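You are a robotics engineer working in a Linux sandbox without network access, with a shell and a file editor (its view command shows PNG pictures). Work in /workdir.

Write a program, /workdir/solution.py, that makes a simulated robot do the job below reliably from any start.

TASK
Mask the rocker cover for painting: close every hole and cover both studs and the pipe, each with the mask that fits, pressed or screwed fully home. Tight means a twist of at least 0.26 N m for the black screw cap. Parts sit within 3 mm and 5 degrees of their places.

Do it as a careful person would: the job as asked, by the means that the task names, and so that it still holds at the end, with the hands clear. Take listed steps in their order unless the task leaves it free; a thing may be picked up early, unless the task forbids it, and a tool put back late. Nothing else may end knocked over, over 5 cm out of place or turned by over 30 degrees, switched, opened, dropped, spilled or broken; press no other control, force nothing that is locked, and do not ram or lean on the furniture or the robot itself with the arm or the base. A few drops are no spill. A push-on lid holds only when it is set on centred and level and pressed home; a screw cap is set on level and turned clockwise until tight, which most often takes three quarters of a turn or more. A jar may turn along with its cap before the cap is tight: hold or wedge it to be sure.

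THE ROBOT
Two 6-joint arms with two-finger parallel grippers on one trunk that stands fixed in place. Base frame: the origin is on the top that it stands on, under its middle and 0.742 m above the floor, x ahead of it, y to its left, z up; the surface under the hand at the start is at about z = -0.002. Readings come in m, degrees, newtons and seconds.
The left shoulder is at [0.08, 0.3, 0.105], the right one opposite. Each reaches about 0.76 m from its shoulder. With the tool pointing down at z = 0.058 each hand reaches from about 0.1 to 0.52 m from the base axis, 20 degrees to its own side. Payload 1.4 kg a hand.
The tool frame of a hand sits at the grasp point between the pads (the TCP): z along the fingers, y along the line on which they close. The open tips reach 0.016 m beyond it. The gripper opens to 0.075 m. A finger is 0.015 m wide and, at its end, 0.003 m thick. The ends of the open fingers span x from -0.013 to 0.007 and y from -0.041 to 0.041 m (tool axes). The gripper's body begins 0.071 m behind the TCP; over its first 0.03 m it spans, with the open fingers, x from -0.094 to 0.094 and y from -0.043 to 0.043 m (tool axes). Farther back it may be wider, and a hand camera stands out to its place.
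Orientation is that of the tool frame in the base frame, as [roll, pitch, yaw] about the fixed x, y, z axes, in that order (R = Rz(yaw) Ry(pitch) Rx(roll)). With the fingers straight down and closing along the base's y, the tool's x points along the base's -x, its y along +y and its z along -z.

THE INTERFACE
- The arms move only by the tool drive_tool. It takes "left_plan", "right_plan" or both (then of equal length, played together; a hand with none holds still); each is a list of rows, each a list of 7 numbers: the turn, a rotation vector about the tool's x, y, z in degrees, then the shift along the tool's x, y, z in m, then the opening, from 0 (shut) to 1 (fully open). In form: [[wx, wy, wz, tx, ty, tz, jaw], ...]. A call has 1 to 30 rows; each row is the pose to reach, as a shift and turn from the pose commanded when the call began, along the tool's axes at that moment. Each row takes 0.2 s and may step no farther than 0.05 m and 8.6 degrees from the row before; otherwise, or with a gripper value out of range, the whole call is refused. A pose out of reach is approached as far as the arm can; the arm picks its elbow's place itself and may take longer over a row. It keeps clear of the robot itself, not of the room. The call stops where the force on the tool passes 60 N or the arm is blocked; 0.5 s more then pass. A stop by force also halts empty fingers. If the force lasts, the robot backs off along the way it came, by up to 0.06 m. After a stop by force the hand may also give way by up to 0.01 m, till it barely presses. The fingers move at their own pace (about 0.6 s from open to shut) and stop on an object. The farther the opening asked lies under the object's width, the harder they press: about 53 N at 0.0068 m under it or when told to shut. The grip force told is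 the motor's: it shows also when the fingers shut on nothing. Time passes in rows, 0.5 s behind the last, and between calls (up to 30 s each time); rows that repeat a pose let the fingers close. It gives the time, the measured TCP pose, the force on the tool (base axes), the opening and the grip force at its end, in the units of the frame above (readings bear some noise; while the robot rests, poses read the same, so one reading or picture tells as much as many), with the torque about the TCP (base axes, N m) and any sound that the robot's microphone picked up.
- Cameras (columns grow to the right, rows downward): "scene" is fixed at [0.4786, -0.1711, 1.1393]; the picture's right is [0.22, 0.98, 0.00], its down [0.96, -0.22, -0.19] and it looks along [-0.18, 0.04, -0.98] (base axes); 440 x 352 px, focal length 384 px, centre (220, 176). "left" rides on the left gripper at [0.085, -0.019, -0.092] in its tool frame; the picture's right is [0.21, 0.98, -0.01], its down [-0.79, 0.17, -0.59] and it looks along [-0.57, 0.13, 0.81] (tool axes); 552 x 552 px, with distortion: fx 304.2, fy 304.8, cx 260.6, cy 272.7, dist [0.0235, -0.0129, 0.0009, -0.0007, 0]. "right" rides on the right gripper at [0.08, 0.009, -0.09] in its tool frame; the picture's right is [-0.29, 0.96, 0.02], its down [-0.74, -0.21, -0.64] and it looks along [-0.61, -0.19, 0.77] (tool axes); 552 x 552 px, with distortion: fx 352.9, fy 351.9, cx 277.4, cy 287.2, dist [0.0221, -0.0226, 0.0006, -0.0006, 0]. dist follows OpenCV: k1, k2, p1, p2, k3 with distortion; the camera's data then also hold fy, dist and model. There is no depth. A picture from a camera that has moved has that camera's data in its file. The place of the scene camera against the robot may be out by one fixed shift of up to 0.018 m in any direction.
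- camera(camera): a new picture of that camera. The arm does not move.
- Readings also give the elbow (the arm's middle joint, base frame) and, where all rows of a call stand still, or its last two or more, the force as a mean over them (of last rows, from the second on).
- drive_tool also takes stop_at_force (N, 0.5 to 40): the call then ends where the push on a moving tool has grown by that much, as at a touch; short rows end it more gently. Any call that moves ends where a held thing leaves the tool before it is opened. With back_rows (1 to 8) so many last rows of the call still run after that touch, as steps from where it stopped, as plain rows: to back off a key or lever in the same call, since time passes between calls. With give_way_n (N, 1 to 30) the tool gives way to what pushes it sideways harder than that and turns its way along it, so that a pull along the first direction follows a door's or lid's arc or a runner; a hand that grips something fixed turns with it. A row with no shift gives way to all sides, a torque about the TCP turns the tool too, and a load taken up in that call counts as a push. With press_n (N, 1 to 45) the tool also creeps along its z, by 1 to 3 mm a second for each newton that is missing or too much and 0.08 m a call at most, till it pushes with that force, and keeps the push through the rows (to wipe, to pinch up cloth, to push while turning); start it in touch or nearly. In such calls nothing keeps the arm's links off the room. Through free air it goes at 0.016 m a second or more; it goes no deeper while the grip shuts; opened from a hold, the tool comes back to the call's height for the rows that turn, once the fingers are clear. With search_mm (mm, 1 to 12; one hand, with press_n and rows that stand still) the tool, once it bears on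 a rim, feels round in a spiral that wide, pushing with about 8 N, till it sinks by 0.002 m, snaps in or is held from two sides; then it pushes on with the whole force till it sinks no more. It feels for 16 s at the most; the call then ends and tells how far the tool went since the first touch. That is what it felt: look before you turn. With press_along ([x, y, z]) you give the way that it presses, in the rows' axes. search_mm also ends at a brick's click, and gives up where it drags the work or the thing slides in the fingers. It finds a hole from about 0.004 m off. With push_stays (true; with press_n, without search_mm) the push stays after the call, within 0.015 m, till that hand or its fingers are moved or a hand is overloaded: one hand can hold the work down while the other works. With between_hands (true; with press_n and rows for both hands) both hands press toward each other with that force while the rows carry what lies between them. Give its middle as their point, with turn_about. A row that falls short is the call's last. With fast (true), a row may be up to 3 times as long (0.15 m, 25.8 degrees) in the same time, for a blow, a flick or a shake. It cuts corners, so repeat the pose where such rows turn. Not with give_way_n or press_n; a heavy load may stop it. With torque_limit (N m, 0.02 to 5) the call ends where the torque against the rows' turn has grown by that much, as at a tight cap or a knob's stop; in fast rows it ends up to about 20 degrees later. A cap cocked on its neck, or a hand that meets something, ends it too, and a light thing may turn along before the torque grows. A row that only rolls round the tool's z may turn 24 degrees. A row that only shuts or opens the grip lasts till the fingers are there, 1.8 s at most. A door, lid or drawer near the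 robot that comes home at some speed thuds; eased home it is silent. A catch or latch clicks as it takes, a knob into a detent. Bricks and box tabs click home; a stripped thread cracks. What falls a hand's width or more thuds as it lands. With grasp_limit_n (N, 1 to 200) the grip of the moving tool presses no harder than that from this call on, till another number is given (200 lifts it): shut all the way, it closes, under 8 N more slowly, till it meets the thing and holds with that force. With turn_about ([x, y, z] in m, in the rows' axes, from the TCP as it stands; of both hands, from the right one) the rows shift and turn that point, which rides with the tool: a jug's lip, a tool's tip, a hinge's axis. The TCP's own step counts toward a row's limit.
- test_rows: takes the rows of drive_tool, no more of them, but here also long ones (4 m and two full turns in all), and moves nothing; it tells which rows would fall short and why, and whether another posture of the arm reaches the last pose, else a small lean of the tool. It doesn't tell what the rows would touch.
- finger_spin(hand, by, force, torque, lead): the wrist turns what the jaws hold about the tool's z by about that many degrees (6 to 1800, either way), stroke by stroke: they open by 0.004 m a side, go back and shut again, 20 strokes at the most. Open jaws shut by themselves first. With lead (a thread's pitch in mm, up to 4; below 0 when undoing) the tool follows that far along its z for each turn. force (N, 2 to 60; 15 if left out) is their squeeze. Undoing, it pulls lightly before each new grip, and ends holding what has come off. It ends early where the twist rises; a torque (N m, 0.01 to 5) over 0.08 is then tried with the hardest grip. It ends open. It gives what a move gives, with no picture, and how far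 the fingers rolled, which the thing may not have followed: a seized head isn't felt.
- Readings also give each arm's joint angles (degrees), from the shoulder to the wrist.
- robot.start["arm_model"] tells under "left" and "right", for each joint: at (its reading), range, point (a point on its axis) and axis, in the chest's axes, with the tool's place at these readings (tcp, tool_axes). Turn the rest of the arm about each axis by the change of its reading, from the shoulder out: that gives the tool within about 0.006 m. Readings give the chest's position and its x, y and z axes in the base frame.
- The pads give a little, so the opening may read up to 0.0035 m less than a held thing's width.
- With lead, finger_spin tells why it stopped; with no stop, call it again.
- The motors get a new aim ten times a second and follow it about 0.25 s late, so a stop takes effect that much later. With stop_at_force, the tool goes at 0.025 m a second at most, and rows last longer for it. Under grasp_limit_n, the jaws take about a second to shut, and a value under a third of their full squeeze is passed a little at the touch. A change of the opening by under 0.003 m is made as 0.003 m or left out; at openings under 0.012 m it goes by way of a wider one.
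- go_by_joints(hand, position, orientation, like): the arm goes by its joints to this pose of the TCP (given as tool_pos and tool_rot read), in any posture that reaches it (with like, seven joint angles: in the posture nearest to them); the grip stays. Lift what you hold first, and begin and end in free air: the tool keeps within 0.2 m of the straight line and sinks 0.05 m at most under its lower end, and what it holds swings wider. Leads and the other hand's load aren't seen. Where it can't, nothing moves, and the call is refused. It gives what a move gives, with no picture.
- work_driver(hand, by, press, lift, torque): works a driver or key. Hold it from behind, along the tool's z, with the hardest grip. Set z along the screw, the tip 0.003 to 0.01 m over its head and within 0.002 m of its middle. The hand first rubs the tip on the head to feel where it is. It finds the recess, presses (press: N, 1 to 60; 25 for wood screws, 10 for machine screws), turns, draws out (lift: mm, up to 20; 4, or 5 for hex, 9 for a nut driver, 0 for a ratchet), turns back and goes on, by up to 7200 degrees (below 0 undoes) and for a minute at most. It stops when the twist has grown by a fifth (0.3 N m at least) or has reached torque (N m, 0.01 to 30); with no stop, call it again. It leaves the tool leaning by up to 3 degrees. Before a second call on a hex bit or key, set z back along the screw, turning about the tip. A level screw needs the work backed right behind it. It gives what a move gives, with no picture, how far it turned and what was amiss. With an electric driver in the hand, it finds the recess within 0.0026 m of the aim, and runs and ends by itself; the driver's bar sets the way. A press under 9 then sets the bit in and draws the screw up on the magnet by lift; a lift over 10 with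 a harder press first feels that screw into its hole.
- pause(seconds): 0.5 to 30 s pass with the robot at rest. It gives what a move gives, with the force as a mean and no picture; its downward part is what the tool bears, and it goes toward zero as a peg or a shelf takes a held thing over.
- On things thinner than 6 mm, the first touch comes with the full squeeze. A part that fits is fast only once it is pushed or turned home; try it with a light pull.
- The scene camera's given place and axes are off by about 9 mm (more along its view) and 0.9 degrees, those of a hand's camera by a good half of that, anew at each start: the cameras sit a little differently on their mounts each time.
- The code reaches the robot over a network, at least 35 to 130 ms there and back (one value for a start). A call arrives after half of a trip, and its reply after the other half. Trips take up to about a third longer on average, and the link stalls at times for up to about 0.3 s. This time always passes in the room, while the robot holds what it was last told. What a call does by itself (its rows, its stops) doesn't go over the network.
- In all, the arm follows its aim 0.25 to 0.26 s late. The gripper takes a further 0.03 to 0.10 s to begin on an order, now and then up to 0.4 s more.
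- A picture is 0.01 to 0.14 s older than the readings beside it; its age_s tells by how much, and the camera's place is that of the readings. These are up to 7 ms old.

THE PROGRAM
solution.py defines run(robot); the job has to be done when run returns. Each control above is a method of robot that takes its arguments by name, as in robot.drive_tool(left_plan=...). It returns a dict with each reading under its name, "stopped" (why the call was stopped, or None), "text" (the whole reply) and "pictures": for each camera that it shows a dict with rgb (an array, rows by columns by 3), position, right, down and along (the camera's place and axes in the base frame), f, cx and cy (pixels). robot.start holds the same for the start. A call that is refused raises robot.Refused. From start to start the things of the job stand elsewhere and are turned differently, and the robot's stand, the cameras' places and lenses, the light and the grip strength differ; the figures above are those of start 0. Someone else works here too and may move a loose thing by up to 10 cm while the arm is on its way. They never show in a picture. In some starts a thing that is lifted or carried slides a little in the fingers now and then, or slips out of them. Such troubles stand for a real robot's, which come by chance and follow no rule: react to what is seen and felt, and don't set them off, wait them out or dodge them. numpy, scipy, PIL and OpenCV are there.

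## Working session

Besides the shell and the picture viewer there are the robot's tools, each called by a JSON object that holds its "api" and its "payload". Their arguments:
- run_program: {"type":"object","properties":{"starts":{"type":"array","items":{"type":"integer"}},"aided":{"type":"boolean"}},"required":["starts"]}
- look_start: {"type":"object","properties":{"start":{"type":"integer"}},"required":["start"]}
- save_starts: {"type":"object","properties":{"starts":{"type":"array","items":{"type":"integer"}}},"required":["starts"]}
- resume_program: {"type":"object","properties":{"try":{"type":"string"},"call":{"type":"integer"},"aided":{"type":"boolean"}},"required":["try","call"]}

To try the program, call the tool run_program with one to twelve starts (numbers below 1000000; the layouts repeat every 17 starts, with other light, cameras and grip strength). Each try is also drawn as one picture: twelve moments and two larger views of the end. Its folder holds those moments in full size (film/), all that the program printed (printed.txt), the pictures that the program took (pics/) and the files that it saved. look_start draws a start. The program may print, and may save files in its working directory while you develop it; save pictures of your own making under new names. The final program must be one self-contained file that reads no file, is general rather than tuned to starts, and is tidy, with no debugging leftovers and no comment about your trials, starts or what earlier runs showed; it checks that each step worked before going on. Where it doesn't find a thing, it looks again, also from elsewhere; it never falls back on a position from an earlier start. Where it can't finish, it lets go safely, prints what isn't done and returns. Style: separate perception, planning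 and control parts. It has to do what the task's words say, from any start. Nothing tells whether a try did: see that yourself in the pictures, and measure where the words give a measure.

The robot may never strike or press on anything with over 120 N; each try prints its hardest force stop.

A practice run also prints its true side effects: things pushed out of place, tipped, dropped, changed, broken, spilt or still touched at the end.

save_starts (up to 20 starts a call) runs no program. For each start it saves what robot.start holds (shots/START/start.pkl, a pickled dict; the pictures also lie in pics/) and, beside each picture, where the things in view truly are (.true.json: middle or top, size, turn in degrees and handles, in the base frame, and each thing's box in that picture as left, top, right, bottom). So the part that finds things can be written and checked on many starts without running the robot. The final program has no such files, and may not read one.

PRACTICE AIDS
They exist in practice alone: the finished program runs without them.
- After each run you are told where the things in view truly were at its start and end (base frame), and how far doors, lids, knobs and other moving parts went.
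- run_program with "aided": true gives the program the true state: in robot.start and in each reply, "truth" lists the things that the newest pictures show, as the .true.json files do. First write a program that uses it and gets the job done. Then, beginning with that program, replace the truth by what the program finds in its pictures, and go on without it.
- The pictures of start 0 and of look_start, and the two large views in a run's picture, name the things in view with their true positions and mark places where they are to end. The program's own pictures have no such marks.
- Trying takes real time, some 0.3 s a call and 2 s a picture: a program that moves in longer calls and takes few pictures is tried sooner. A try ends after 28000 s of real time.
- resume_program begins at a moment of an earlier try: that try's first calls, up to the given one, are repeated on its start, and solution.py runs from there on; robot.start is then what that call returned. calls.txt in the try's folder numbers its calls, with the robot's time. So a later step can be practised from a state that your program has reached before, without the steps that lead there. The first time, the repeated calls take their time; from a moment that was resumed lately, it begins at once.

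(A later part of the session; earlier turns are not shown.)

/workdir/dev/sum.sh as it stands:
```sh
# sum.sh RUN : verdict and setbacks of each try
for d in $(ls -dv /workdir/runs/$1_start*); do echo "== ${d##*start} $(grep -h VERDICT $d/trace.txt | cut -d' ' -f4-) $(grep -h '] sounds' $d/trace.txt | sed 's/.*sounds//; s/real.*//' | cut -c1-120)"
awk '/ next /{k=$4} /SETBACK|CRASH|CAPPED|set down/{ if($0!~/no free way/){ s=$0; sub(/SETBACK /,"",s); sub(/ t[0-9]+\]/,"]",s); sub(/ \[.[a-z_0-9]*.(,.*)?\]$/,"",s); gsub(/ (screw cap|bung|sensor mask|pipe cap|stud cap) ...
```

{"api": "run_program", "payload": {"starts": [165,50,51,182,199,167,168,169,170,171], "aided": true}}

```text
start 165: the program ran to its end; ended at 1331 s after 980 calls; force stops 0; side effects: none; picture: runs/035_start165/film.png
truly, at the start (base frame, m): blue bung middle [0.031, -0.543, 0.015], turned -88.0 degrees; blue bung middle [0.094, -0.478, 0.015], turned -45.0 degrees; blue bung middle [0.524, 0.176, 0.015], turned -62.0 degrees; blue bung middle [0.206, 0.172, 0.015], turned 35.0 degrees; yellow bung middle [-0.029, -0.535, 0.006], turned 115.0 degrees; yellow bung middle [0.306, -0.004, 0.005], turned 97.0 degrees; yellow bung middle [0.119, -0.666, 0.006], turned -83.0 degrees; yellow bung middle [0.143, -0.138, 0.006], turned 128.0 degrees; red pipe cap middle [0.407, 0.138, 0.034], turned 63.0 degrees; black screw cap middle [0.423, -0.356, 0.013], turned 33.0 degrees; orange sensor mask middle [0.523, 0.046, 0.012], turned 159.0 degrees; rocker cover middle [0.282, -0.25, 0.041], turned 82.0 degrees; mask board middle [0.342, 0.083, 0.008], turned 81.0 degrees; mask board middle [0.276, -0.619, 0.008], turned 74.0 degrees
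truly, at the end (base frame, m): blue bung middle [0.277, -0.293, 0.058], turned -1.0 degrees; blue bung middle [0.265, -0.377, 0.058], turned 16.0 degrees; blue bung middle [0.3, -0.123, 0.058], turned -110.0 degrees; blue bung middle [0.289, -0.208, 0.058], turned -23.0 degrees; yellow bung middle [0.217, -0.09, 0.056], turned 138.0 degrees; yellow bung middle [0.306, -0.004, 0.005], turned 97.0 degrees; yellow bung middle [0.389, -0.114, 0.056], turned 44.0 degrees; yellow bung middle [0.348, -0.41, 0.056], turned -103.0 degrees; red pipe cap middle [0.262, -0.086, 0.07], turned -170.0 degrees; black screw cap middle [0.23, -0.329, 0.072], turned 82.0 degrees; orange sensor mask middle [0.252, -0.16, 0.057], turned 82.0 degrees; mask board middle [0.276, -0.619, 0.008], turned 74.0 degrees

start 50: the program ran to its end; ended at 1438 s after 1039 calls; force stops 0; side effects: none; picture: runs/035_start50/film.png
truly, at the start (base frame, m): blue bung middle [0.501, -0.31, 0.013], turned 32.0 degrees; blue bung middle [0.519, -0.43, 0.013], turned 32.0 degrees; blue bung middle [0.174, -0.173, 0.013], turned -124.0 degrees; blue bung middle [0.503, -0.009, 0.013], turned 45.0 degrees; yellow bung middle [0.234, -0.446, 0.003], turned -108.0 degrees; yellow bung middle [0.466, 0.146, 0.003], turned 146.0 degrees; yellow bung middle [0.175, -0.587, 0.003], turned -97.0 degrees; yellow bung middle [0.261, 0.118, 0.004], turned 168.0 degrees; red pipe cap middle [0.271, -0.626, 0.031], turned 8.0 degrees; black screw cap middle [0.17, -0.488, 0.011], turned -96.0 degrees; orange sensor mask middle [0.255, 0.293, 0.009], turned -87.0 degrees; rocker cover middle [0.338, -0.175, 0.037], turned 85.0 degrees; mask board middle [0.366, 0.159, 0.006],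 turned -95.0 degrees; mask board middle [0.323, -0.565, 0.006], turned -83.0 degrees
truly, at the end (base frame, m): blue bung middle [0.335, -0.215, 0.053], turned 38.0 degrees; blue bung middle [0.329, -0.295, 0.053], turned 15.0 degrees; blue bung middle [0.348, -0.055, 0.053], turned -99.0 degrees; blue bung middle [0.342, -0.135, 0.053], turned 31.0 degrees; yellow bung middle [0.43, -0.042, 0.051], turned -58.0 degrees; yellow bung middle [0.268, -0.029, 0.051], turned -170.0 degrees; yellow bung middle [0.408, -0.321, 0.051], turned -69.0 degrees; yellow bung middle [0.247, -0.309, 0.051], turned -26.0 degrees; green stud cap middle [0.374, -0.258, 0.062], turned 8.0 degrees; green stud cap middle [0.387, -0.099, 0.062], turned 44.0 degrees; red pipe cap middle [0.31, -0.022, 0.064], turned 37.0 degrees; black screw cap middle [0.293, -0.252, 0.066], turned -53.0 degrees; orange sensor mask middle [0.305, -0.092, 0.051], turned 86.0 degrees; mask board middle [0.323, -0.565, 0.006], turned -83.0 degrees

start 51: the program ran to its end; ended at 1342 s after 993 calls; force stops 0; side effects: none; picture: runs/035_start51/film.png
truly, at the start (base frame, m): blue bung middle [0.585, -0.381, 0.017], turned -116.0 degrees; blue bung middle [0.201, -0.465, 0.017], turned 77.0 degrees; blue bung middle [0.374, 0.296, 0.017], turned -54.0 degrees; blue bung middle [0.464, 0.235, 0.017], turned -74.0 degrees; yellow bung middle [0.441, -0.515, 0.025], turned 136.0 degrees; yellow bung middle [0.499, -0.144, 0.008], turned 89.0 degrees; yellow bung middle [0.499, -0.275, 0.008], turned 22.0 degrees; yellow bung middle [0.251, 0.058, 0.011], turned 104.0 degrees; green stud cap middle [0.371, -0.442, 0.034], turned 142.0 degrees; red pipe cap middle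 [0.337, 0.207, 0.037], turned -1.0 degrees; black screw cap middle [0.407, -0.634, 0.015], turned -171.0 degrees; orange sensor mask middle [0.244, 0.305, 0.014], turned 166.0 degrees; mask board middle [0.384, -0.516, 0.01], turned 111.0 degrees; mask board middle [0.302, 0.173, 0.01], turned 88.0 degrees; rocker cover middle [0.346, -0.165, 0.044], turned 100.0 degrees
truly, at the end (base frame, m): blue bung middle [0.369, -0.293, 0.06], turned -101.0 degrees; blue bung middle [0.354, -0.208, 0.06], turned 120.0 degrees; blue bung middle [0.34, -0.123, 0.06], turned -103.0 degrees; blue bung middle [0.325, -0.038, 0.06], turned -113.0 degrees; yellow bung middle [0.458, -0.299, 0.058], turned 62.0 degrees; yellow bung middle [0.287, -0.329, 0.058], turned -166.0 degrees; yellow bung middle [0.235, -0.032, 0.058], turned -24.0 degrees; yellow bung middle [0.407, -0.002, 0.058], turned 47.0 degrees; green stud cap middle [0.406, -0.243, 0.071], turned 180.0 degrees; green stud cap middle [0.377, -0.073, 0.071], turned -156.0 degrees; red pipe cap middle [0.277, -0.014, 0.072], turned -33.0 degrees; black screw cap middle [0.32, -0.258, 0.074], turned 151.0 degrees; orange sensor mask middle [0.29, -0.088, 0.059], turned 99.0 degrees; mask board middle [0.384, -0.516, 0.01], turned 111.0 degrees

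start 182: the program ran to its end; ended at 1281 s after 987 calls; force stops 0; side effects: none; picture: runs/035_start182/film.png
truly, at the start (base frame, m): blue bung middle [0.031, -0.543, 0.015], turned -88.0 degrees; blue bung middle [0.094, -0.478, 0.015], turned -45.0 degrees; blue bung middle [0.524, 0.176, 0.015], turned -62.0 degrees; blue bung middle [0.206, 0.172, 0.015], turned 35.0 degrees; yellow bung middle [-0.028, -0.538, 0.006], turned 175.0 degrees; yellow bung middle [0.308, -0.003, 0.005], turned 97.0 degrees; yellow bung middle [0.119, -0.663, 0.006], turned -121.0 degrees; yellow bung middle [0.142, -0.141, 0.006], turned -171.0 degrees; red pipe cap middle [0.407, 0.138, 0.034], turned 63.0 degrees; black screw cap middle [0.423, -0.356, 0.013], turned 33.0 degrees; orange sensor mask middle [0.523, 0.046, 0.012], turned 159.0 degrees; rocker cover middle [0.282, -0.25, 0.041], turned 82.0 degrees; mask board middle [0.342, 0.083, 0.008], turned 81.0 degrees; mask board middle [0.276, -0.619, 0.008], turned 74.0 degrees
truly, at the end (base frame, m): blue bung middle [0.276, -0.293, 0.058], turned 0.0 degrees; blue bung middle [0.265, -0.378, 0.058], turned 15.0 degrees; blue bung middle [0.3, -0.124, 0.058], turned -107.0 degrees; blue bung middle [0.288, -0.208, 0.058], turned -22.0 degrees; yellow bung middle [0.388, -0.114, 0.056], turned 61.0 degrees; yellow bung middle [0.308, -0.003, 0.005], turned 97.0 degrees; yellow bung middle [0.217, -0.091, 0.056], turned 115.0 degrees; yellow bung middle [0.347, -0.411, 0.056], turned -121.0 degrees; green stud cap middle [0.338, -0.172, 0.068], turned -105.0 degrees; green stud cap middle [0.315, -0.341, 0.068], turned -45.0 degrees; red pipe cap middle [0.262, -0.086, 0.07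], turned 18.0 degrees; black screw cap middle [0.229, -0.33, 0.072], turned 81.0 degrees; orange sensor mask middle [0.251, -0.16, 0.057], turned 82.0 degrees; mask board middle [0.276, -0.619, 0.008], turned 74.0 degrees

start 199: the program ran to its end; ended at 1278 s after 950 calls; force stops 0; side effects: none; picture: runs/035_start199/film.png
truly, at the start (base frame, m): blue bung middle [0.031, -0.543, 0.015], turned -88.0 degrees; blue bung middle [0.094, -0.478, 0.015], turned -45.0 degrees; blue bung middle [0.524, 0.176, 0.015], turned -62.0 degrees; blue bung middle [0.206, 0.172, 0.015], turned 35.0 degrees; yellow bung middle [-0.028, -0.538, 0.006], turned 175.0 degrees; yellow bung middle [0.309, -0.003, 0.005], turned 90.0 degrees; yellow bung middle [0.12, -0.665, 0.006], turned -85.0 degrees; yellow bung middle [0.142, -0.141, 0.006], turned -173.0 degrees; red pipe cap middle [0.407, 0.138, 0.034], turned 63.0 degrees; black screw cap middle [0.423, -0.356, 0.013], turned 33.0 degrees; orange sensor mask middle [0.523, 0.046, 0.012], turned 159.0 degrees; rocker cover middle [0.282, -0.25, 0.041], turned 82.0 degrees; mask board middle [0.342, 0.083, 0.008], turned 81.0 degrees; mask board middle [0.276, -0.619, 0.008], turned 74.0 degrees
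truly, at the end (base frame, m): blue bung middle [0.277, -0.293, 0.058], turned -1.0 degrees; blue bung middle [0.265, -0.378, 0.058], turned 17.0 degrees; blue bung middle [0.288, -0.208, 0.058], turned -64.0 degrees; blue bung middle [0.3, -0.124, 0.058], turned -15.0 degrees; yellow bung middle [0.217, -0.091, 0.056], turned 103.0 degrees; yellow bung middle [0.176, -0.387, 0.056], turned -3.0 degrees; yellow bung middle [0.388, -0.114, 0.056], turned -173.0 degrees; yellow bung middle [0.348, -0.411, 0.056], turned -111.0 degrees; green stud cap middle [0.315, -0.342, 0.068], turned -131.0 degrees; green stud cap middle [0.338, -0.172, 0.068], turned -12.0 degrees; red pipe cap middle [0.262, -0.086, 0.07], turned 30.0 degrees; black screw cap middle [0.229, -0.33, 0.072], turned 63.0 degrees; orange sensor mask middle [0.252, -0.16, 0.057], turned 82.0 degrees; mask board middle [0.276, -0.619, 0.008], turned 74.0 degrees

start 167: the program ran to its end; ended at 1504 s after 1103 calls; force stops 0; side effects: none; picture: runs/035_start167/film.png
truly, at the start (base frame, m): blue bung middle [0.048, -0.134, 0.015], turned -110.0 degrees; blue bung middle [0.133, 0.036, 0.015], turned -19.0 degrees; blue bung middle [0.544, 0.384, 0.015], turned -8.0 degrees; blue bung middle [0.161, 0.5, 0.015], turned -122.0 degrees; yellow bung middle [0.16, -0.028, 0.006], turned -82.0 degrees; yellow bung middle [0.447, 0.154, 0.006], turned 13.0 degrees; yellow bung middle [0.417, 0.002, 0.006], turned -30.0 degrees; yellow bung middle [0.474, 0.634, 0.006], turned 99.0 degrees; green stud cap middle [0.454, 0.573, 0.031], turned -26.0 degrees; red pipe cap middle [0.506, 0.581, 0.034], turned 132.0 degrees; black screw cap middle [0.367, -0.193, 0.013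], turned 50.0 degrees; orange sensor mask middle [0.27, 0.645, 0.012], turned 47.0 degrees; mask board middle [0.426, 0.534, 0.008], turned 73.0 degrees; mask board middle [0.247, -0.119, 0.008], turned 77.0 degrees; rocker cover middle [0.323, 0.191, 0.041], turned 76.0 degrees
truly, at the end (base frame, m): blue bung middle [0.293, 0.068, 0.057], turned -126.0 degrees; blue bung middle [0.354, 0.311, 0.057], turned 46.0 degrees; blue bung middle [0.334, 0.23, 0.057], turned 5.0 degrees; blue bung middle [0.314, 0.149, 0.057], turned -120.0 degrees; yellow bung middle [0.442, 0.311, 0.055], turned 79.0 degrees; yellow bung middle [0.37, 0.027, 0.055], turned 85.0 degrees; yellow bung middle [0.277, 0.352, 0.055], turned 152.0 degrees; green stud cap middle [0.387, 0.26, 0.067], turned -176.0 degrees; red pipe cap middle [0.322, 0.352, 0.069], turned 92.0 degrees; black screw cap middle [0.264, 0.119, 0.071], turned -17.0 degrees; orange sensor mask middle [0.304, 0.281, 0.056], turned 75.0 degrees; mask board middle [0.426, 0.534, 0.008], turned 73.0 degrees

start 168: the program ran to its end; ended at 2225 s after 1992 calls; force stops 0; side effects: none; picture: runs/035_start168/film.png
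truly, at the start (base frame, m): blue bung middle [0.462, -0.553, 0.017], turned -82.0 degrees; blue bung middle [0.104, -0.609, 0.017], turned -28.0 degrees; blue bung middle [0.169, 0.071, 0.017], turned -32.0 degrees; blue bung middle [0.513, 0.255, 0.017], turned -49.0 degrees; yellow bung middle [0.163, -0.524, 0.008], turned -159.0 degrees; yellow bung middle [0.365, 0.299, 0.008], turned 138.0 degrees; green stud cap middle [0.368, 0.24, 0.032], turned 155.0 degrees; red pipe cap middle [0.418, 0.192, 0.035], turned -40.0 degrees; black screw cap middle [0.228, -0.609, 0.015], turned 15.0 degrees; orange sensor mask middle [0.462, 0.083, 0.014], turned -177.0 degrees; mask board middle [0.356, 0.181, 0.011], turned 83.0 degrees; rocker cover middle [0.316, -0.151, 0.041], turned 83.0 degrees; mask board middle [0.275, -0.49, 0.011], turned 84.0 degrees
truly, at the end (base frame, m): blue bung middle [0.303, -0.269, 0.056], turned -48.0 degrees; blue bung middle [0.312, -0.191, 0.056], turned 66.0 degrees; blue bung middle [0.331, -0.036, 0.056], turned -24.0 degrees; blue bung middle [0.322, -0.114, 0.056], turned -108.0 degrees; yellow bung middle [0.163, -0.524, 0.008], turned -159.0 degrees; red pipe cap middle [0.418, 0.192, 0.035], turned -40.0 degrees; black screw cap middle [0.135, 0.012, 0.015], turned 130.0 degrees; orange sensor mask middle [0.322, -0.229, 0.064], turned -90.0 degrees; mask board middle [0.275, -0.49, 0.011], turned 84.0 degrees

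start 169: the program ran to its end; ended at 1823 s after 1324 calls; force stops 0; side effects: none; picture: runs/035_start169/film.png
truly, at the start (base frame, m): blue bung middle [0.501, -0.31, 0.013], turned 32.0 degrees; blue bung middle [0.519, -0.43, 0.013], turned 32.0 degrees; blue bung middle [0.174, -0.173, 0.013], turned -124.0 degrees; blue bung middle [0.503, -0.009, 0.013], turned 45.0 degrees; yellow bung middle [0.234, -0.446, 0.003], turned -108.0 degrees; yellow bung middle [0.466, 0.145, 0.003], turned 146.0 degrees; yellow bung middle [0.175, -0.587, 0.003], turned -97.0 degrees; yellow bung middle [0.262, 0.118, 0.003], turned 161.0 degrees; red pipe cap middle [0.271, -0.626, 0.031], turned 8.0 degrees; black screw cap middle [0.17, -0.488, 0.011], turned -96.0 degrees; orange sensor mask middle [0.255, 0.293, 0.009], turned -87.0 degrees; rocker cover middle [0.338, -0.175, 0.037], turned 85.0 degrees; mask board middle [0.366, 0.159, 0.006], turned -95.0 degrees; mask board middle [0.323, -0.565, 0.006], turned -83.0 degrees
truly, at the end (base frame, m): blue bung middle [0.329, -0.295, 0.053], turned 11.0 degrees; blue bung middle [0.336, -0.215, 0.053], turned 32.0 degrees; blue bung middle [0.342, -0.135, 0.053], turned -144.0 degrees; blue bung middle [0.349, -0.055, 0.053], turned 24.0 degrees; yellow bung middle [0.246, -0.308, 0.051], turned -44.0 degrees; yellow bung middle [0.27, -0.029, 0.051], turned 34.0 degrees; red pipe cap middle [0.312, -0.022, 0.064], turned 143.0 degrees; black screw cap middle [0.293, -0.251, 0.066], turned -23.0 degrees; orange sensor mask middle [0.306, -0.092, 0.051], turned 85.0 degrees; mask board middle [0.323, -0.565, 0.006], turned -83.0 degrees

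start 170: the program ran to its end; ended at 1260 s after 927 calls; force stops 0; side effects: none; picture: runs/035_start170/film.png
truly, at the start (base frame, m): blue bung middle [0.585, -0.381, 0.017], turned -116.0 degrees; blue bung middle [0.201, -0.465, 0.017], turned 77.0 degrees; blue bung middle [0.374, 0.296, 0.017], turned -54.0 degrees; blue bung middle [0.464, 0.235, 0.017], turned -74.0 degrees; yellow bung middle [0.441, -0.515, 0.025], turned 136.0 degrees; yellow bung middle [0.499, -0.144, 0.008], turned 89.0 degrees; yellow bung middle [0.497, -0.275, 0.008], turned 59.0 degrees; yellow bung middle [0.251, 0.058, 0.011], turned 104.0 degrees; green stud cap middle [0.371, -0.442, 0.034], turned 142.0 degrees; red pipe cap middle [0.337, 0.207, 0.037], turned -1.0 degrees; black screw cap middle [0.407, -0.634, 0.015], turned -171.0 degrees; orange sensor mask middle [0.244, 0.305, 0.014], turned 166.0 degrees; mask board middle [0.384, -0.516, 0.01], turned 111.0 degrees; mask board middle [0.302, 0.173, 0.01], turned 88.0 degrees; rocker cover middle [0.346, -0.165, 0.044], turned 100.0 degrees
truly, at the end (base frame, m): blue bung middle [0.367, -0.292, 0.06], turned -105.0 degrees; blue bung middle [0.353, -0.207, 0.06], turned 129.0 degrees; blue bung middle [0.324, -0.038, 0.06], turned -103.0 degrees; blue bung middle [0.339, -0.122, 0.06], turned -120.0 degrees; yellow bung middle [0.457, -0.299, 0.058], turned 170.0 degrees; yellow bung middle [0.285, -0.328, 0.058], turned 48.0 degrees; yellow bung middle [0.407, -0.002, 0.058], turned -73.0 degrees; yellow bung middle [0.235, -0.031, 0.058], turned 3.0 degrees; red pipe cap middle [0.277, -0.013, 0.072], turned -35.0 degrees; black screw cap middle [0.319, -0.257, 0.074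], turned 151.0 degrees; orange sensor mask middle [0.289, -0.087, 0.059], turned 99.0 degrees; mask board middle [0.384, -0.516, 0.01], turned 111.0 degrees

start 171: the program ran to its end; ended at 1378 s after 1045 calls; force stops 1, the hardest at 60 N; side effects: none; picture: runs/035_start171/film.png
truly, at the start (base frame, m): blue bung middle [0.487, -0.09, 0.014], turned -9.0 degrees; blue bung middle [0.449, 0.143, 0.014], turned 108.0 degrees; blue bung middle [0.528, -0.261, 0.014], turned -144.0 degrees; blue bung middle [0.418, -0.643, 0.014], turned -14.0 degrees; yellow bung middle [0.403, 0.11, 0.006], turned -177.0 degrees; yellow bung middle [0.143, -0.271, 0.006], turned -63.0 degrees; yellow bung middle [0.355, 0.237, 0.006], turned -18.0 degrees; yellow bung middle [0.619, -0.387, 0.006], turned -71.0 degrees; green stud cap middle [0.376, -0.523, 0.029], turned 61.0 degrees; red pipe cap middle [0.325, -0.553, 0.031], turned 78.0 degrees; black screw cap middle [0.125, 0.082, 0.012], turned 33.0 degrees; orange sensor mask middle [0.51, -0.642, 0.011], turned -72.0 degrees; mask board middle [0.279, 0.152, 0.008], turned -54.0 degrees; mask board middle [0.375, -0.494, 0.008], turned -75.0 degrees; rocker cover middle [0.319, -0.17, 0.037], turned -75.0 degrees
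truly, at the end (base frame, m): blue bung middle [0.348, -0.278, 0.052], turned -32.0 degrees; blue bung middle [0.291, -0.062, 0.052], turned 91.0 degrees; blue bung middle [0.329, -0.206, 0.052], turned -129.0 degrees; blue bung middle [0.31, -0.134, 0.052], turned 60.0 degrees; yellow bung middle [0.279, -0.315, 0.05], turned -78.0 degrees; yellow bung middle [0.213, -0.063, 0.05], turned -82.0 degrees; green stud cap middle [0.263, -0.107, 0.06], turned 83.0 degrees; green stud cap middle [0.3, -0.251, 0.06], turned 108.0 degrees; red pipe cap middle [0.391, -0.295, 0.062], turned 124.0 degrees; black screw cap middle [0.336, -0.088, 0.064], turned 74.0 degrees; orange sensor mask middle [0.374, -0.232, 0.05], turned -76.0 degrees; mask board middle [0.375, -0.494, 0.008], turned -75.0 degrees
```

```bash
cd /workdir && sh dev/sum.sh 035 40 | sed 's/\[[0-9]*\] [a-z]* absent; //g' | cut -c1-1800
```

```text
== 50 0 t=1427 bla+0.1 blu+0.2 blu+0.2 blu+0.2 blu+0.2 ora-0.6 red-0.9 gre+0.1 gre+0.1 yel+0.2 yel+0.2 yel+0.2 yel+0.2  [] 
[291] set down orange [194.3 39.0 12.0]; [895] yellow that one is fitted already; [898] yellow no way to grip it; [901] yellow that one is fitted already; [966] tug it holds fast to the cover; [983] tug it holds fast to the cover; 
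== 51 0 t=1332 bla+0.1 blu+0.1 blu+0.1 blu+0.1 blu+0.1 ora+0.4 red-0.9 gre+1.4 gre+1.4 yel+0.2 yel+0.2 yel+0.2 yel+0.2  [(878, 'pop')] 
[883] set down blue [138.1 5.9 19.7]; [904] tug it holds fast to the cover; [928] blue it is no longer in its seat; 
== 165 1 t=1314 bla-0.5 blu-0.6 blu-0.6 blu-0.6 blu-0.6 ora-0.3 red-1.4 gre-0.2 gre-0.2 yel-0.4 yel-!? yel-0.4 yel-0.4  [] 
[741] yellow no way to grip it; [877] yellow no way to grip it; 
== 167 0 t=1494 bla+0.1 blu-0.3 blu-0.3 blu-0.3 blu-0.3 ora-0.0 red-0.9 gre+0.3 gre+0.3 yel-0.2 yel-0.2 yel-0.2 yel-0.2  [] 
[234] black it does not find its seat; [531] blue stopped in row 5 (left hand): the held thing left the tool;; [535] blue it has slipped out of the fingers; 
== 168 9 t=2208 bla-!? blu-0.3 blu-0.3 blu-0.3 blu-0.3 ora-!? red-!? gre-!? gre-!? yel-!? yel-!? yel-!? yel-!?  [] 
[303] black it does not find its seat; [502] black it does not find its seat; [714] black it does not find its seat; [720] set down black [119.5 2.7 14.7]; [935] black it does not find its seat; [1141] black it does not find its seat; [1341] black it does not find its seat; [1347] set down black [113.6 6.6 15.3]; [1564] orange it does not sit straight in its seat; [1778] orange it does not find its seat; [1980] CAPPED ; 
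== 169 0 t=1814 bla+0.3 blu+0.4 blu+0.4 blu+0.4 blu+0.4 ora-0.4 red-0.7 gre+0.3 gre+0.3 yel+0.4 yel+0.4 yel+0.4 yel+0.4  [] 
[268] set down orange [143.2 30.5 15.6]; [597] set down black [151.1 33.4 14.7]; [623] set down black [343.7 -428.1 15.4]; [643] set down black [188.7 13.0 14.9]; [649] yellow that one is fitted already; [652] yellow that one is fitted already; [729] yellow no way to grip it; [733] yellow that one is fitted already; [736] yellow that one is fitted already; [739] yellow that one is fitted already; [751] yellow that one is fitted already; [754] yellow that one is fitted already; [764] yellow that one is fitted already; [767] yellow that one is fitted already; [770] yellow no way to grip it; [773] yellow that one is fitted already; [798] yellow stopped in row 6 (right hand): the held thing left the to; [802] yellow it has slipped out of the fingers; [825] set down yellow [312.8 -435.4 8.9]; [831] yellow no way to grip it; [834] yellow that one is fitted already; [837] yellow that one is fitted already; [855] set down yellow [344.3 -414.0 8.9]; [861] yellow that one is fitted already; [873] yellow stopped in row 7 (right hand): the held thing left the to; [877] yellow it has slipped out of the fingers; [904] set down yellow [341.8 -423.0 7.3]; [910] yellow that one is fitted already; [913] yellow no way to grip it; [916] yellow that one is fitted already; [933] set down yellow [327.3 -429.2 8.5]; [939] yellow that one is fitted already; [955] set down yellow [334.3 -430.7 9.5]; [1140] yellow no way to grip it; [1143] yellow that one is fitted already; [1146] yellow that one is fitted already; 
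== 170 0 t=1250 bla+0.1 blu+0.1 blu+0.1 blu+0.1 blu+0.1 ora+0.4 red-0.8 gre+1.4 gre+1.4 yel+0.3 yel+0.3 yel+0.3 yel+0.3  [] 
[405] set down orange [110.4 66.1 17.4]; [675] yellow the fingers did not close on it as planned; 
== 171 0 t=1359 bla+0.2 blu+0.4 blu+0.4 blu+0.4 blu+0.4 ora-0.5 red-0.8 gre-0.0 gre-0.0 yel+0.2 yel+0.2 yel+0.2 yel+0.2  [] 
[151] black it has turned in the fingers; [156] black it can't be brought over a seat; [555] orange it does not sit straight in its seat; 
== 182 1 t=1258 bla-0.3 blu-0.4 blu-0.4 blu-0.4 blu-0.4 ora-0.1 red-1.2 gre-0.0 gre-0.0 yel-0.3 yel-!? yel-0.3 yel-0.3  [] 
[433] set down orange [163.2 4.0 15.0]; 
== 199 0 t=1254 bla-0.5 blu-0.6 blu-0.6 blu-0.6 blu-0.6 ora-0.3 red-1.4 gre-0.2 gre-0.2 yel-0.4 yel-0.4 yel-0.4 yel-0.4  [] 
```

```bash
cd /workdir && ls && ls runs 2>/dev/null | tail -15; cat dev/sum.sh; cat dev/tr.sh; wc -l src/*.py
```

```text
dev
pics
runs
shots
solution.py
src
start0
tmp
034_start165
034_start166
034_start47
034_start48
034_start49
035_start165
035_start167
035_start168
035_start169
035_start170
035_start171
035_start182
035_start199
035_start50
035_start51
# sum.sh RUN : verdict and setbacks of each try
for d in $(ls -dv /workdir/runs/$1_start*); do echo "== ${d##*start} $(grep -h VERDICT $d/trace.txt | cut -d' ' -f4-) $(grep -h '] sounds' $d/trace.txt | sed 's/.*sounds//; s/real.*//' | cut -c1-120)"
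awk '/ next /{k=$4} /SETBACK|CRASH|CAPPED|set down/{ if($0!~/no free way/){ s=$0; sub(/SETBACK /,"",s); sub(/ t[0-9]+\]/,"]",s); sub(/ \[.[a-z_0-9]*.(,.*)?\]$/,"",s); gsub(/ (screw cap|bung|sensor mask|pipe cap|stud cap)/,"",s); sub(/there is no such mask where it seemed to be/,"absent",s); printf "%s; ", substr(s,1,70); n++; if(n>='${2:-12}') exit } } END{if(n)print ""}' $d/trace.txt; done
#!/bin/sh
# tr.sh RUN first last [width]
awk -F'[][ ]' -v a=$2 -v b=$3 '$2>=a && $2<=b' /workdir/runs/$(echo $1 | sed 's/_/_start/')/trace.txt | sed 's/; the commanded pose is now the measured one//; s/\.0\([] ]\)/\1/g' | cut -c1-${4:-150}
   232 src/00_geometry.py
     3 src/05_dev.py
   192 src/10_models.py
   349 src/20_views.py
   406 src/25_masks.py
   289 src/27_bench.py
   126 src/30_planning.py
   296 src/35_grasps.py
   223 src/40_control.py
   246 src/50_task.py
   490 src/55_job.py
  2852 total
```

```bash
cd /workdir && sh dev/tr.sh 035_168 0 310 190 | head -90; cat runs/035_start168/printed.txt | tail -5
```

```text
[93 t119] next black screw cap [213.3 -614.4 12] 0.18 1
[96 t122] examine #0 black [214.5 -615 16.8] tilt 2 ov 0.97/1.59 0
[96 t122] plan right 0.961 0 24.8 10 [-56 24 95 65 -9 -72]
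[99 t128] examine #1 black [213.9 -615 16.6] tilt 2 ov 0.97/1.61 0
[103 t135] grip [-0.6 -0.8 -1.7] 10.8 10.8 53.6
[105 t137] held #2 black tilt 3 ov 0.94/1.26 [-0.1 0 -0.4 -0.3 0.4 -0.1]
[108 t141] held #3 black tilt 1 ov 0.95/1.29 [0 -0 0.2 -0.1 -0.9 0.6]
[120 t154] held #4 black tilt 1 ov 0.96/1.29 [-0.1 0 -0.1 0.1 -0.1 0.2]
[120 t154] entry [0 4] [-0.6 0.9 7.3] 9.6 true 0.087 1
[122 t156] held #5 black tilt 2 ov 0.95/1.27 [-0.2 -0 0.1 -0.1 -0 0.3]
[134 t168] held #6 black tilt 0 ov 0.94/1.27 [-0 -0 -0.1 -0 0 0.1]
[134 t168] entry [0 0] [2.7 1 7.4] 9.4 true 0.087 1
[136 t170] held #7 black tilt 0 ov 0.95/1.28 [-0.1 -0 0.1 0 0 0.1]
[144 t178] held #8 black tilt 0 ov 0.95/1.28 [-0.1 -0 -0.1 -0 0 0]
[144 t178] entry [0 0] [0.9 -0.4 7.4] 9.1 true 0.087 1
[146 t180] held #9 black tilt 0 ov 0.95/1.29 [-0.1 -0 0.1 -0 -0 0.1]
[158 t193] held #10 black tilt 0 ov 0.96/1.29 [-0.1 0 -0.1 0 0 0.2]
[158 t193] entry [1 0] [0.7 -1 7.4] 8 true 0.087 1
[160 t195] held #11 black tilt 1 ov 0.95/1.28 [-0.1 -0 0 0.1 0.1 0.2]
[172 t208] held #12 black tilt 0 ov 0.95/1.29 [-0 0 -0.1 0.1 -0.2 0.1]
[172 t208] entry [-1 0] [-0.5 0.4 7.5] 10.7 true 0.087 1
[174 t210] held #13 black tilt 1 ov 0.95/1.29 [-0.2 -0 0.1 0.1 0.1 0]
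[186 t222] held #14 black tilt 1 ov 0.96/1.28 [-0.1 0 -0 0.1 0.1 0.1]
[186 t222] entry [0 1] [-0.4 -1.4 7.5] 9.8 true 0.087 0
[188 t225] held #15 black tilt 1 ov 0.95/1.29 [-0.1 0 0 0.1 0.2 0.1]
[200 t237] held #16 black tilt 0 ov 0.96/1.28 [-0.1 0 0 0 0.1 0.2]
[200 t237] entry [0 -1] [0.7 -0.2 7.5] 10.4 true 0.087 1
[202 t239] held #17 black tilt 0 ov 0.95/1.28 [-0.1 -0 0 0.1 -0.1 0.3]
[209 t247] held #18 black tilt 0 ov 0.96/1.29 [-0 -0 -0 0 0.1 0.2]
[209 t247] entry [2 0] [0.7 -1.5 7.7] 8.5 true 0.087 1
[211 t249] held #19 black tilt 0 ov 0.95/1.28 [-0.1 -0 0.1 -0 -0.1 0.3]
[223 t261] held #20 black tilt 0 ov 0.95/1.29 [-0.1 0 -0 0.1 0.1 0.2]
[223 t261] entry [-2 0] [1.2 -0.1 7.5] 9.4 true 0.087 1
[225 t263] held #21 black tilt 1 ov 0.95/1.28 [-0.1 -0 0 0 0.1 0.3]
[237 t276] held #22 black tilt 0 ov 0.95/1.28 [-0.1 0 -0.1 0.1 0.1 0.2]
[237 t276] entry [1.2 1] [0.5 0.3 7.7] 8.5 true 0.087 1
[239 t278] held #23 black tilt 1 ov 0.95/1.27 [-0.1 -0 -0 0 0.1 0.5]
[251 t290] held #24 black tilt 0 ov 0.95/1.28 [-0.1 0 -0.1 0.1 0.2 0.2]
[251 t290] entry [-1.2 -1] [0.7 0.1 7.5] 10.1 true 0.087 1
[253 t292] held #25 black tilt 0 ov 0.95/1.29 [-0.1 -0 -0 0 0.1 0.3]
[260 t299] held #26 black tilt 0 ov 0.94/1.28 [-0.1 0 -0.1 -0 0.2 0.1]
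[260 t299] entry [1.2 -1] [1.1 -0.2 7.7] 8.5 true 0.087 1
[262 t301] held #27 black tilt 0 ov 0.95/1.29 [-0.2 -0 0 -0.2 -0.1 0.3]
[274 t314] held #28 black tilt 1 ov 0.95/1.27 [-0.1 -0 -0.2 0.1 0.2 0.1]
[274 t314] entry [-1.2 1] [2.5 -1.8 7.4] 9.5 true 0.087 1
[276 t316] held #29 black tilt 1 ov 0.95/1.28 [-0.2 -0.1 0.1 -0 -0.1 0.4]
[287 t327] held #30 black tilt 1 ov 0.96/1.27 [-0.1 -0 -0.1 -0 0.1 0.1]
[287 t327] entry [3 0] [-1.7 -2.1 7.6] 8.8 true 0.087 0
[289 t329] held #31 black tilt 1 ov 0.95/1.28 [-0.2 -0 0 0 0.2 0.2]
[301 t342] held #32 black tilt 0 ov 0.95/1.28 [-0.1 0 -0.2 0 0.1 0.2]
[301 t342] entry [-3 0] [-0.5 -0.9 7.4] 10.1 true 0.087 0
[303 t344] held #33 black tilt 1 ov 0.95/1.28 [-0.2 -0 -0 0.1 0.1 0.3]
[303 t344] SETBACK black screw cap it does not find its seat ['advance', 'insert', 'set_on']
[305 t346] held #34 black tilt 1 ov 0.95/1.30 [-0.2 0 0 0.2 0.3 0.2]
[308 t348] held #35 black tilt 1 ov 0.94/1.26 [-0.1 -0 0.1 -0.1 -0.1 -0.1]
```

```bash
cd /workdir && cat src/50_task.py
```

```text
class Cell:
    """Both arms and the cameras: moves clear of what is known, and looks that add to it."""

    def __init__(self, robot):
        self.robot, self.random = robot, np.random.default_rng(0)
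        readings = dict(robot.start)
        self.arms = [Arm(robot, readings, hand) for hand in HANDS]
        for arm in self.arms:
            arm.team = self.arms
        self.calibration = self.bench = self.scene_pose = None
        self.rough_blocks = [block(shift(0.33), 0.14, 0.48, 0.08), block(shift(0.3), 0.45, 0.85, 0.05)]
        self.greys = {}

    def other(self, arm):
        return self.arms[arm is self.arms[0]]

    # Moving

    def space(self, arm, without=(), alone=False):
        blocks = self.bench.blocks(without) if self.bench else self.rough_blocks + stand_blocks(ARM_ROOTS.values())
        load = np.zeros((0, 4)) if arm.load is None or alone else moved_balls(arm.held, arm.load.balls)
        other = self.other(arm)
        other_balls = [] if alone else self.space(other, alone=True).balls(other.q, other.opening)
        return Space(arm.model, blocks, other_balls, load, arm.barred)

    def go(self, arm, q, *onward):
        """Travel to a posture from which the arm can go onward; the other arm makes way if it must."""
        opening, other = max(arm.jaw, arm.opening), self.other(arm)
        space = self.space(arm)
        swept = space.balls(np.linspace(arm.q, q, 12)[3:], opening)
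        if other.load is None and ball_gaps(swept, space.other).min() < 80 * MM:
            self.park(other)
        self.travel(arm, q, *onward)

    def travel(self, arm, q, *onward):
        """An arm that has once met something on its way goes slowly from then on."""
        arm.correction = np.eye(4)
        routes = self.space(arm).routes(arm.q, q, max(arm.jaw, arm.opening), self.random)
        route = next((route for route in itertools.islice(routes, 8) if arm.can_travel(route, onward)), None)
        if route is None:
            arm.barred.append(q)
            raise Barred("no free way")
        try:
            arm.travel(route, arm.pace)
        except Stopped as stop:
            if "force" in str(stop):
                arm.pace = 0.3
            if "held thing" not in str(stop):
                arm.barred.append(q)
            raise

    def approach(self, arm, start, tool, opening=None):
        """Travel to the start of a short move to a tool pose. Empty fingers open as wide as there is room."""
        space, q = self.space(arm), arm.model.joints(np.array([start, tool]))

        def has_room(width):
            return space.clearance(q[:1], width) > 5 * MM and not space.guard_cost(q, width).any()

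        if not np.isfinite(q).all():
            raise Setback("out of reach")
        if opening is not None:
            arm.jaw = max([opening, *filter(has_room, (40 * MM, 55 * MM))])
            if not has_room(arm.opening):
                arm.set_jaw(arm.jaw)
        self.go(arm, *q)

    def park(self, arm, outward=20):
        q = np.array([-outward * INWARD[arm.hand], -20, 88, 70, 0, 0]) * DEG
        if np.abs(q - arm.q).max() > 5 * DEG:
            self.travel(arm, q)

    def park_both(self, outward):
        for arm in self.arms:
            with contextlib.suppress(Setback):
                self.park(arm, outward)

    def go_viewing(self, point, distances, elevations, without=()):
        """Send the handier arm to the nearest posture that shows a point; returns that arm."""
        arms = sorted(self.arms, key=lambda arm: abs(norm((point - arm.model.base()[:3, 3])[:2]) - 0.27))
        for stretch, arm in itertools.product((0.0, 0.1, 0.3), arms):
            space = self.space(arm, without, alone=True)
            q = viewpoints(space, point, FULL_OPENING, self.random, np.add(distances, [0, stretch]),
                           np.minimum(np.add(elevations, [-40 * stretch, 100 * stretch]), 88))
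            eyes = (arm.model.tool(q) @ arm.model.mount())[:, :3, 3]
            cost = np.abs(q - arm.q) @ [1, 1, 1, 0.5, 0.5, 0.5] + 10 * norm(eyes - point)
            cost += space.bar_cost(q) + space.guard_cost(q, FULL_OPENING) + reading_doubt(q) / (1.5 * MM)
            cost += np.where(self.space(arm, alone=True).clearance(q, FULL_OPENING) > 15 * MM, 0, np.inf)
            if np.isfinite(cost).any():
                arm.jaw = FULL_OPENING
                self.go(arm, q[cost.argmin()])
                return arm
        raise Setback("no place to look from")

    def get_clear(self, arm):
        """Draw a hand back from whatever it is near."""
        if arm.load is None and arm.is_gripping:
            arm.release()
        space = self.space(arm)
        if ball_gaps(space.balls(arm.q, arm.opening), space.other) < 15 * MM:
            arm.reach(arm.tool @ shift(z=-25 * MM))
        elif space.clearance(arm.q[None], arm.opening) < 8 * MM:
            arm.rise(APPROACH)

    # Looking

    def hide_arm(self, view, arm, border):
        solids = [apply(arm.tool, solid) for solid in gripper_solids(arm.opening)]
        if norm(view.eye - (arm.tool @ arm.model.mount())[:3, 3]) > 0.03:
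            ball = lathe((550, -850), (1000, 0), (550, 850), count=8)
            behind_hand = self.space(arm, alone=True).balls(arm.q, arm.opening)[-15:]
            solids += [centre[:3] + ball * centre[3] for centre in behind_hand]
        view.hide([solid for solid in solids if (apply(inverse(view.pose), solid)[:, 2] > 0.01).all()], border)

    def sight_cover(self, view, rims):
        """Lines of sight to the cover's holes in a view whose pose is only roughly known."""
        for pose, pairing in match_pattern(view, rims, COVER_HOLES * self.calibration.scale, 12 * MM, 0.25):
            misfit = to_twist(inverse(self.calibration.cover) @ pose)
            if np.sum(pairing >= 0) >= 3 and norm(misfit[:2]) < 0.1 and abs(misfit[5]) < 15 * DEG:
                spread = pose_spread(20, 4 if view.eye[2] < 0.6 else 0.9)
                sights = sight_holes(view, rims, self.calibration.holes, pairing, spread)
                return sights if np.isfinite(sights[:, 0]).sum() >= 4 else None
        return None

    def take_in(self, camera, view, rims):
        grey = self.bench.cover_grey(view)
        if grey is not None:
            self.greys.setdefault(camera, []).append(grey[:2])
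            view.grey[2] = grey[2]
        view.grey[:2] = np.median(self.greys.get(camera, [view.grey[:2]]), 0)
        if all(arm.load is None for arm in self.arms):
            self.bench.note_boards(view, rims)
            self.bench.note_masks(view)
        return view

    def look(self, arm, past_other_hand=False):
        """A picture from a hand. The cover's open holes in it tell where the hand truly is."""
        view, calibration, doubt = View(arm.picture()), self.calibration, reading_doubt(arm.q)
        view.pose, view.doubt = arm.tool @ arm.model.mount(), view.doubt + doubt
        for each in [arm] if past_other_hand else self.arms:
            self.hide_arm(view, each, 3)
        rims, holes = find_rims(view), calibration.holes
        if len(rims):
            centres, suits = rims_on_levels(view, rims, holes)
            misses = np.where(suits, norm(centres - holes[:, :3]), np.inf)
            pairing = np.where(misses.min(0) < 7 * MM + doubt, misses.argmin(0), -1)
            sights = sight_holes(view, rims, holes, pairing, pose_spread(1.2 + doubt / (2 * MM), 0.25))
            if np.isfinite(sights).any():
                if doubt < 1 * MM:
                    calibration.add_view(arm.hand, arm.q, arm.aim - arm.q, view, sights)
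                    calibration.fit_arm(arm.hand)
                tool = view.pose @ inverse(arm.model.mount())
                arm.correction = inverse(arm.model.tool(arm.q, arm.aim - arm.q)) @ tool
                view.slack = 0.3 * MM
        return self.take_in(arm.hand, view, rims)

    def scene_view(self):
        return View(self.robot.camera(camera="scene")["pictures"]["scene"])

    def look_over_scene(self):
        view = self.scene_view()
        if self.scene_pose is None and self.sight_cover(view, find_rims(view)) is not None:
            self.scene_pose = view.pose
        view.pose, view.doubt = (view.pose, 35 * MM) if self.scene_pose is None else (self.scene_pose, 6 * MM)
        for arm in self.arms:
            self.hide_arm(view, arm, 3)
        return self.take_in("scene", view, find_rims(view))

    def look_from_above(self, outward):
        self.park_both(outward)
        self.look_over_scene()

    def look_around(self, point):
        self.look(self.go_viewing(point + (self.bench.floor_under(point, 0.04) + 0.04) * UP, (0.27, 0.33), (60, 88)))

    def look_at_boards(self):
        """The boards stand beyond the cover's ends."""
        for side in (-1, 1):
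            point = self.bench.on_cover(340 * side)[:3, 3]
            places = [pose[:3, 3] for pose, _ in self.bench.boards if norm(pose[:3, 3] - point) < 0.25]
            self.look_around((places + [point])[0])

    def searches(self):
        """Looks, as a method and its argument, that go over the whole bench."""
        spots = np.array(list(itertools.product((0.05, 0.25, 0.47), np.linspace(-0.6, 0.6, 7), [0.0])))
        spots = spots[block_distances(self.bench.stand[2:], spots)[0].min(1) > 0.03]
        spots = spots[np.argsort(norm(spots - self.bench.cover[:3, 3]))]
        for outward in (80, 20, 130):
            yield self.look_from_above, outward
        for spot in spots:
            yield self.look_around, spot

    # Getting to know the place

    def find_cover(self):
        def views():
            for outward in (80, 20, 130):
                self.park_both(outward)
                yield self.scene_view()
            for y in (-0.1, 0.1, -0.25, 0.25, 0.0, -0.18, 0.18, -0.35, 0.35):
                with contextlib.suppress(Setback):
                    yield View(self.go_viewing(np.array([0.33, y, 0.1]), (0.27, 0.35), (50, 85)).picture())

        for view in views():
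            for pose, pairing in match_pattern(view, find_rims(view), COVER_HOLES, 9 * MM, 0.2)[:1]:
                if np.sum(pairing >= 0) >= 5 and pairing[4:8].max() >= 0:
                    return pose
        raise Setback("the rocker cover is not to be seen")

    def tour(self, arm):
        """Look at the cover from many postures; returns those that showed it, with their views."""
        calibration, views, taken = self.calibration, [], []
        middle = calibration.cover[:3, 3] + [0, -0.02 * INWARD[arm.hand], 0.09]
        arm.jaw = FULL_OPENING
        for count in (11, 5, 5, 5):
            if len(taken) >= 9:
                break
            postures = viewpoints(self.space(arm), middle, arm.jaw, self.random, (0.17, 0.3), (35, 85), 35 * MM)
            for q in varied_tour(postures[reading_doubt(postures) == 0], arm.q, count):
                with contextlib.suppress(Setback):
                    self.go(arm, q)
                views.append(View(arm.picture()))
                sights = self.sight_cover(views[-1], find_rims(views[-1]))
                if sights is not None:
                    calibration.add_view(arm.hand, arm.q, arm.aim - arm.q, views[-1], sights)
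                    taken.append((arm.q, views[-1]))
        if views:
            calibration.add_fingertips(arm.hand, views, arm.opening)
        self.park_both(80)
        return taken

    def calibrate(self):
        """Learn the arms' errors and the size of the things, and note what the views show."""
        cover = self.find_cover()
        self.rough_blocks[0] = block(cover, 0.21, 0.1, 0.08)
        self.calibration = Calibration({arm.hand: arm.model for arm in self.arms}, cover, 1.0)
        taken = [(arm, q, view) for arm in self.arms for q, view in self.tour(arm)]
        self.calibration.fit_all()
        self.bench = Bench(cover, self.calibration.scale, [arm.model.base() for arm in self.arms])
        self.look_over_scene()
        for arm, q, view in taken:
            view.pose = arm.model.tool(q) @ arm.model.mount()
            view.hide([apply(arm.model.tool(q), solid) for solid in gripper_solids(arm.opening)], 6)
            self.hide_arm(view, self.other(arm), 3)
            self.take_in(arm.hand, view, find_rims(view))
```

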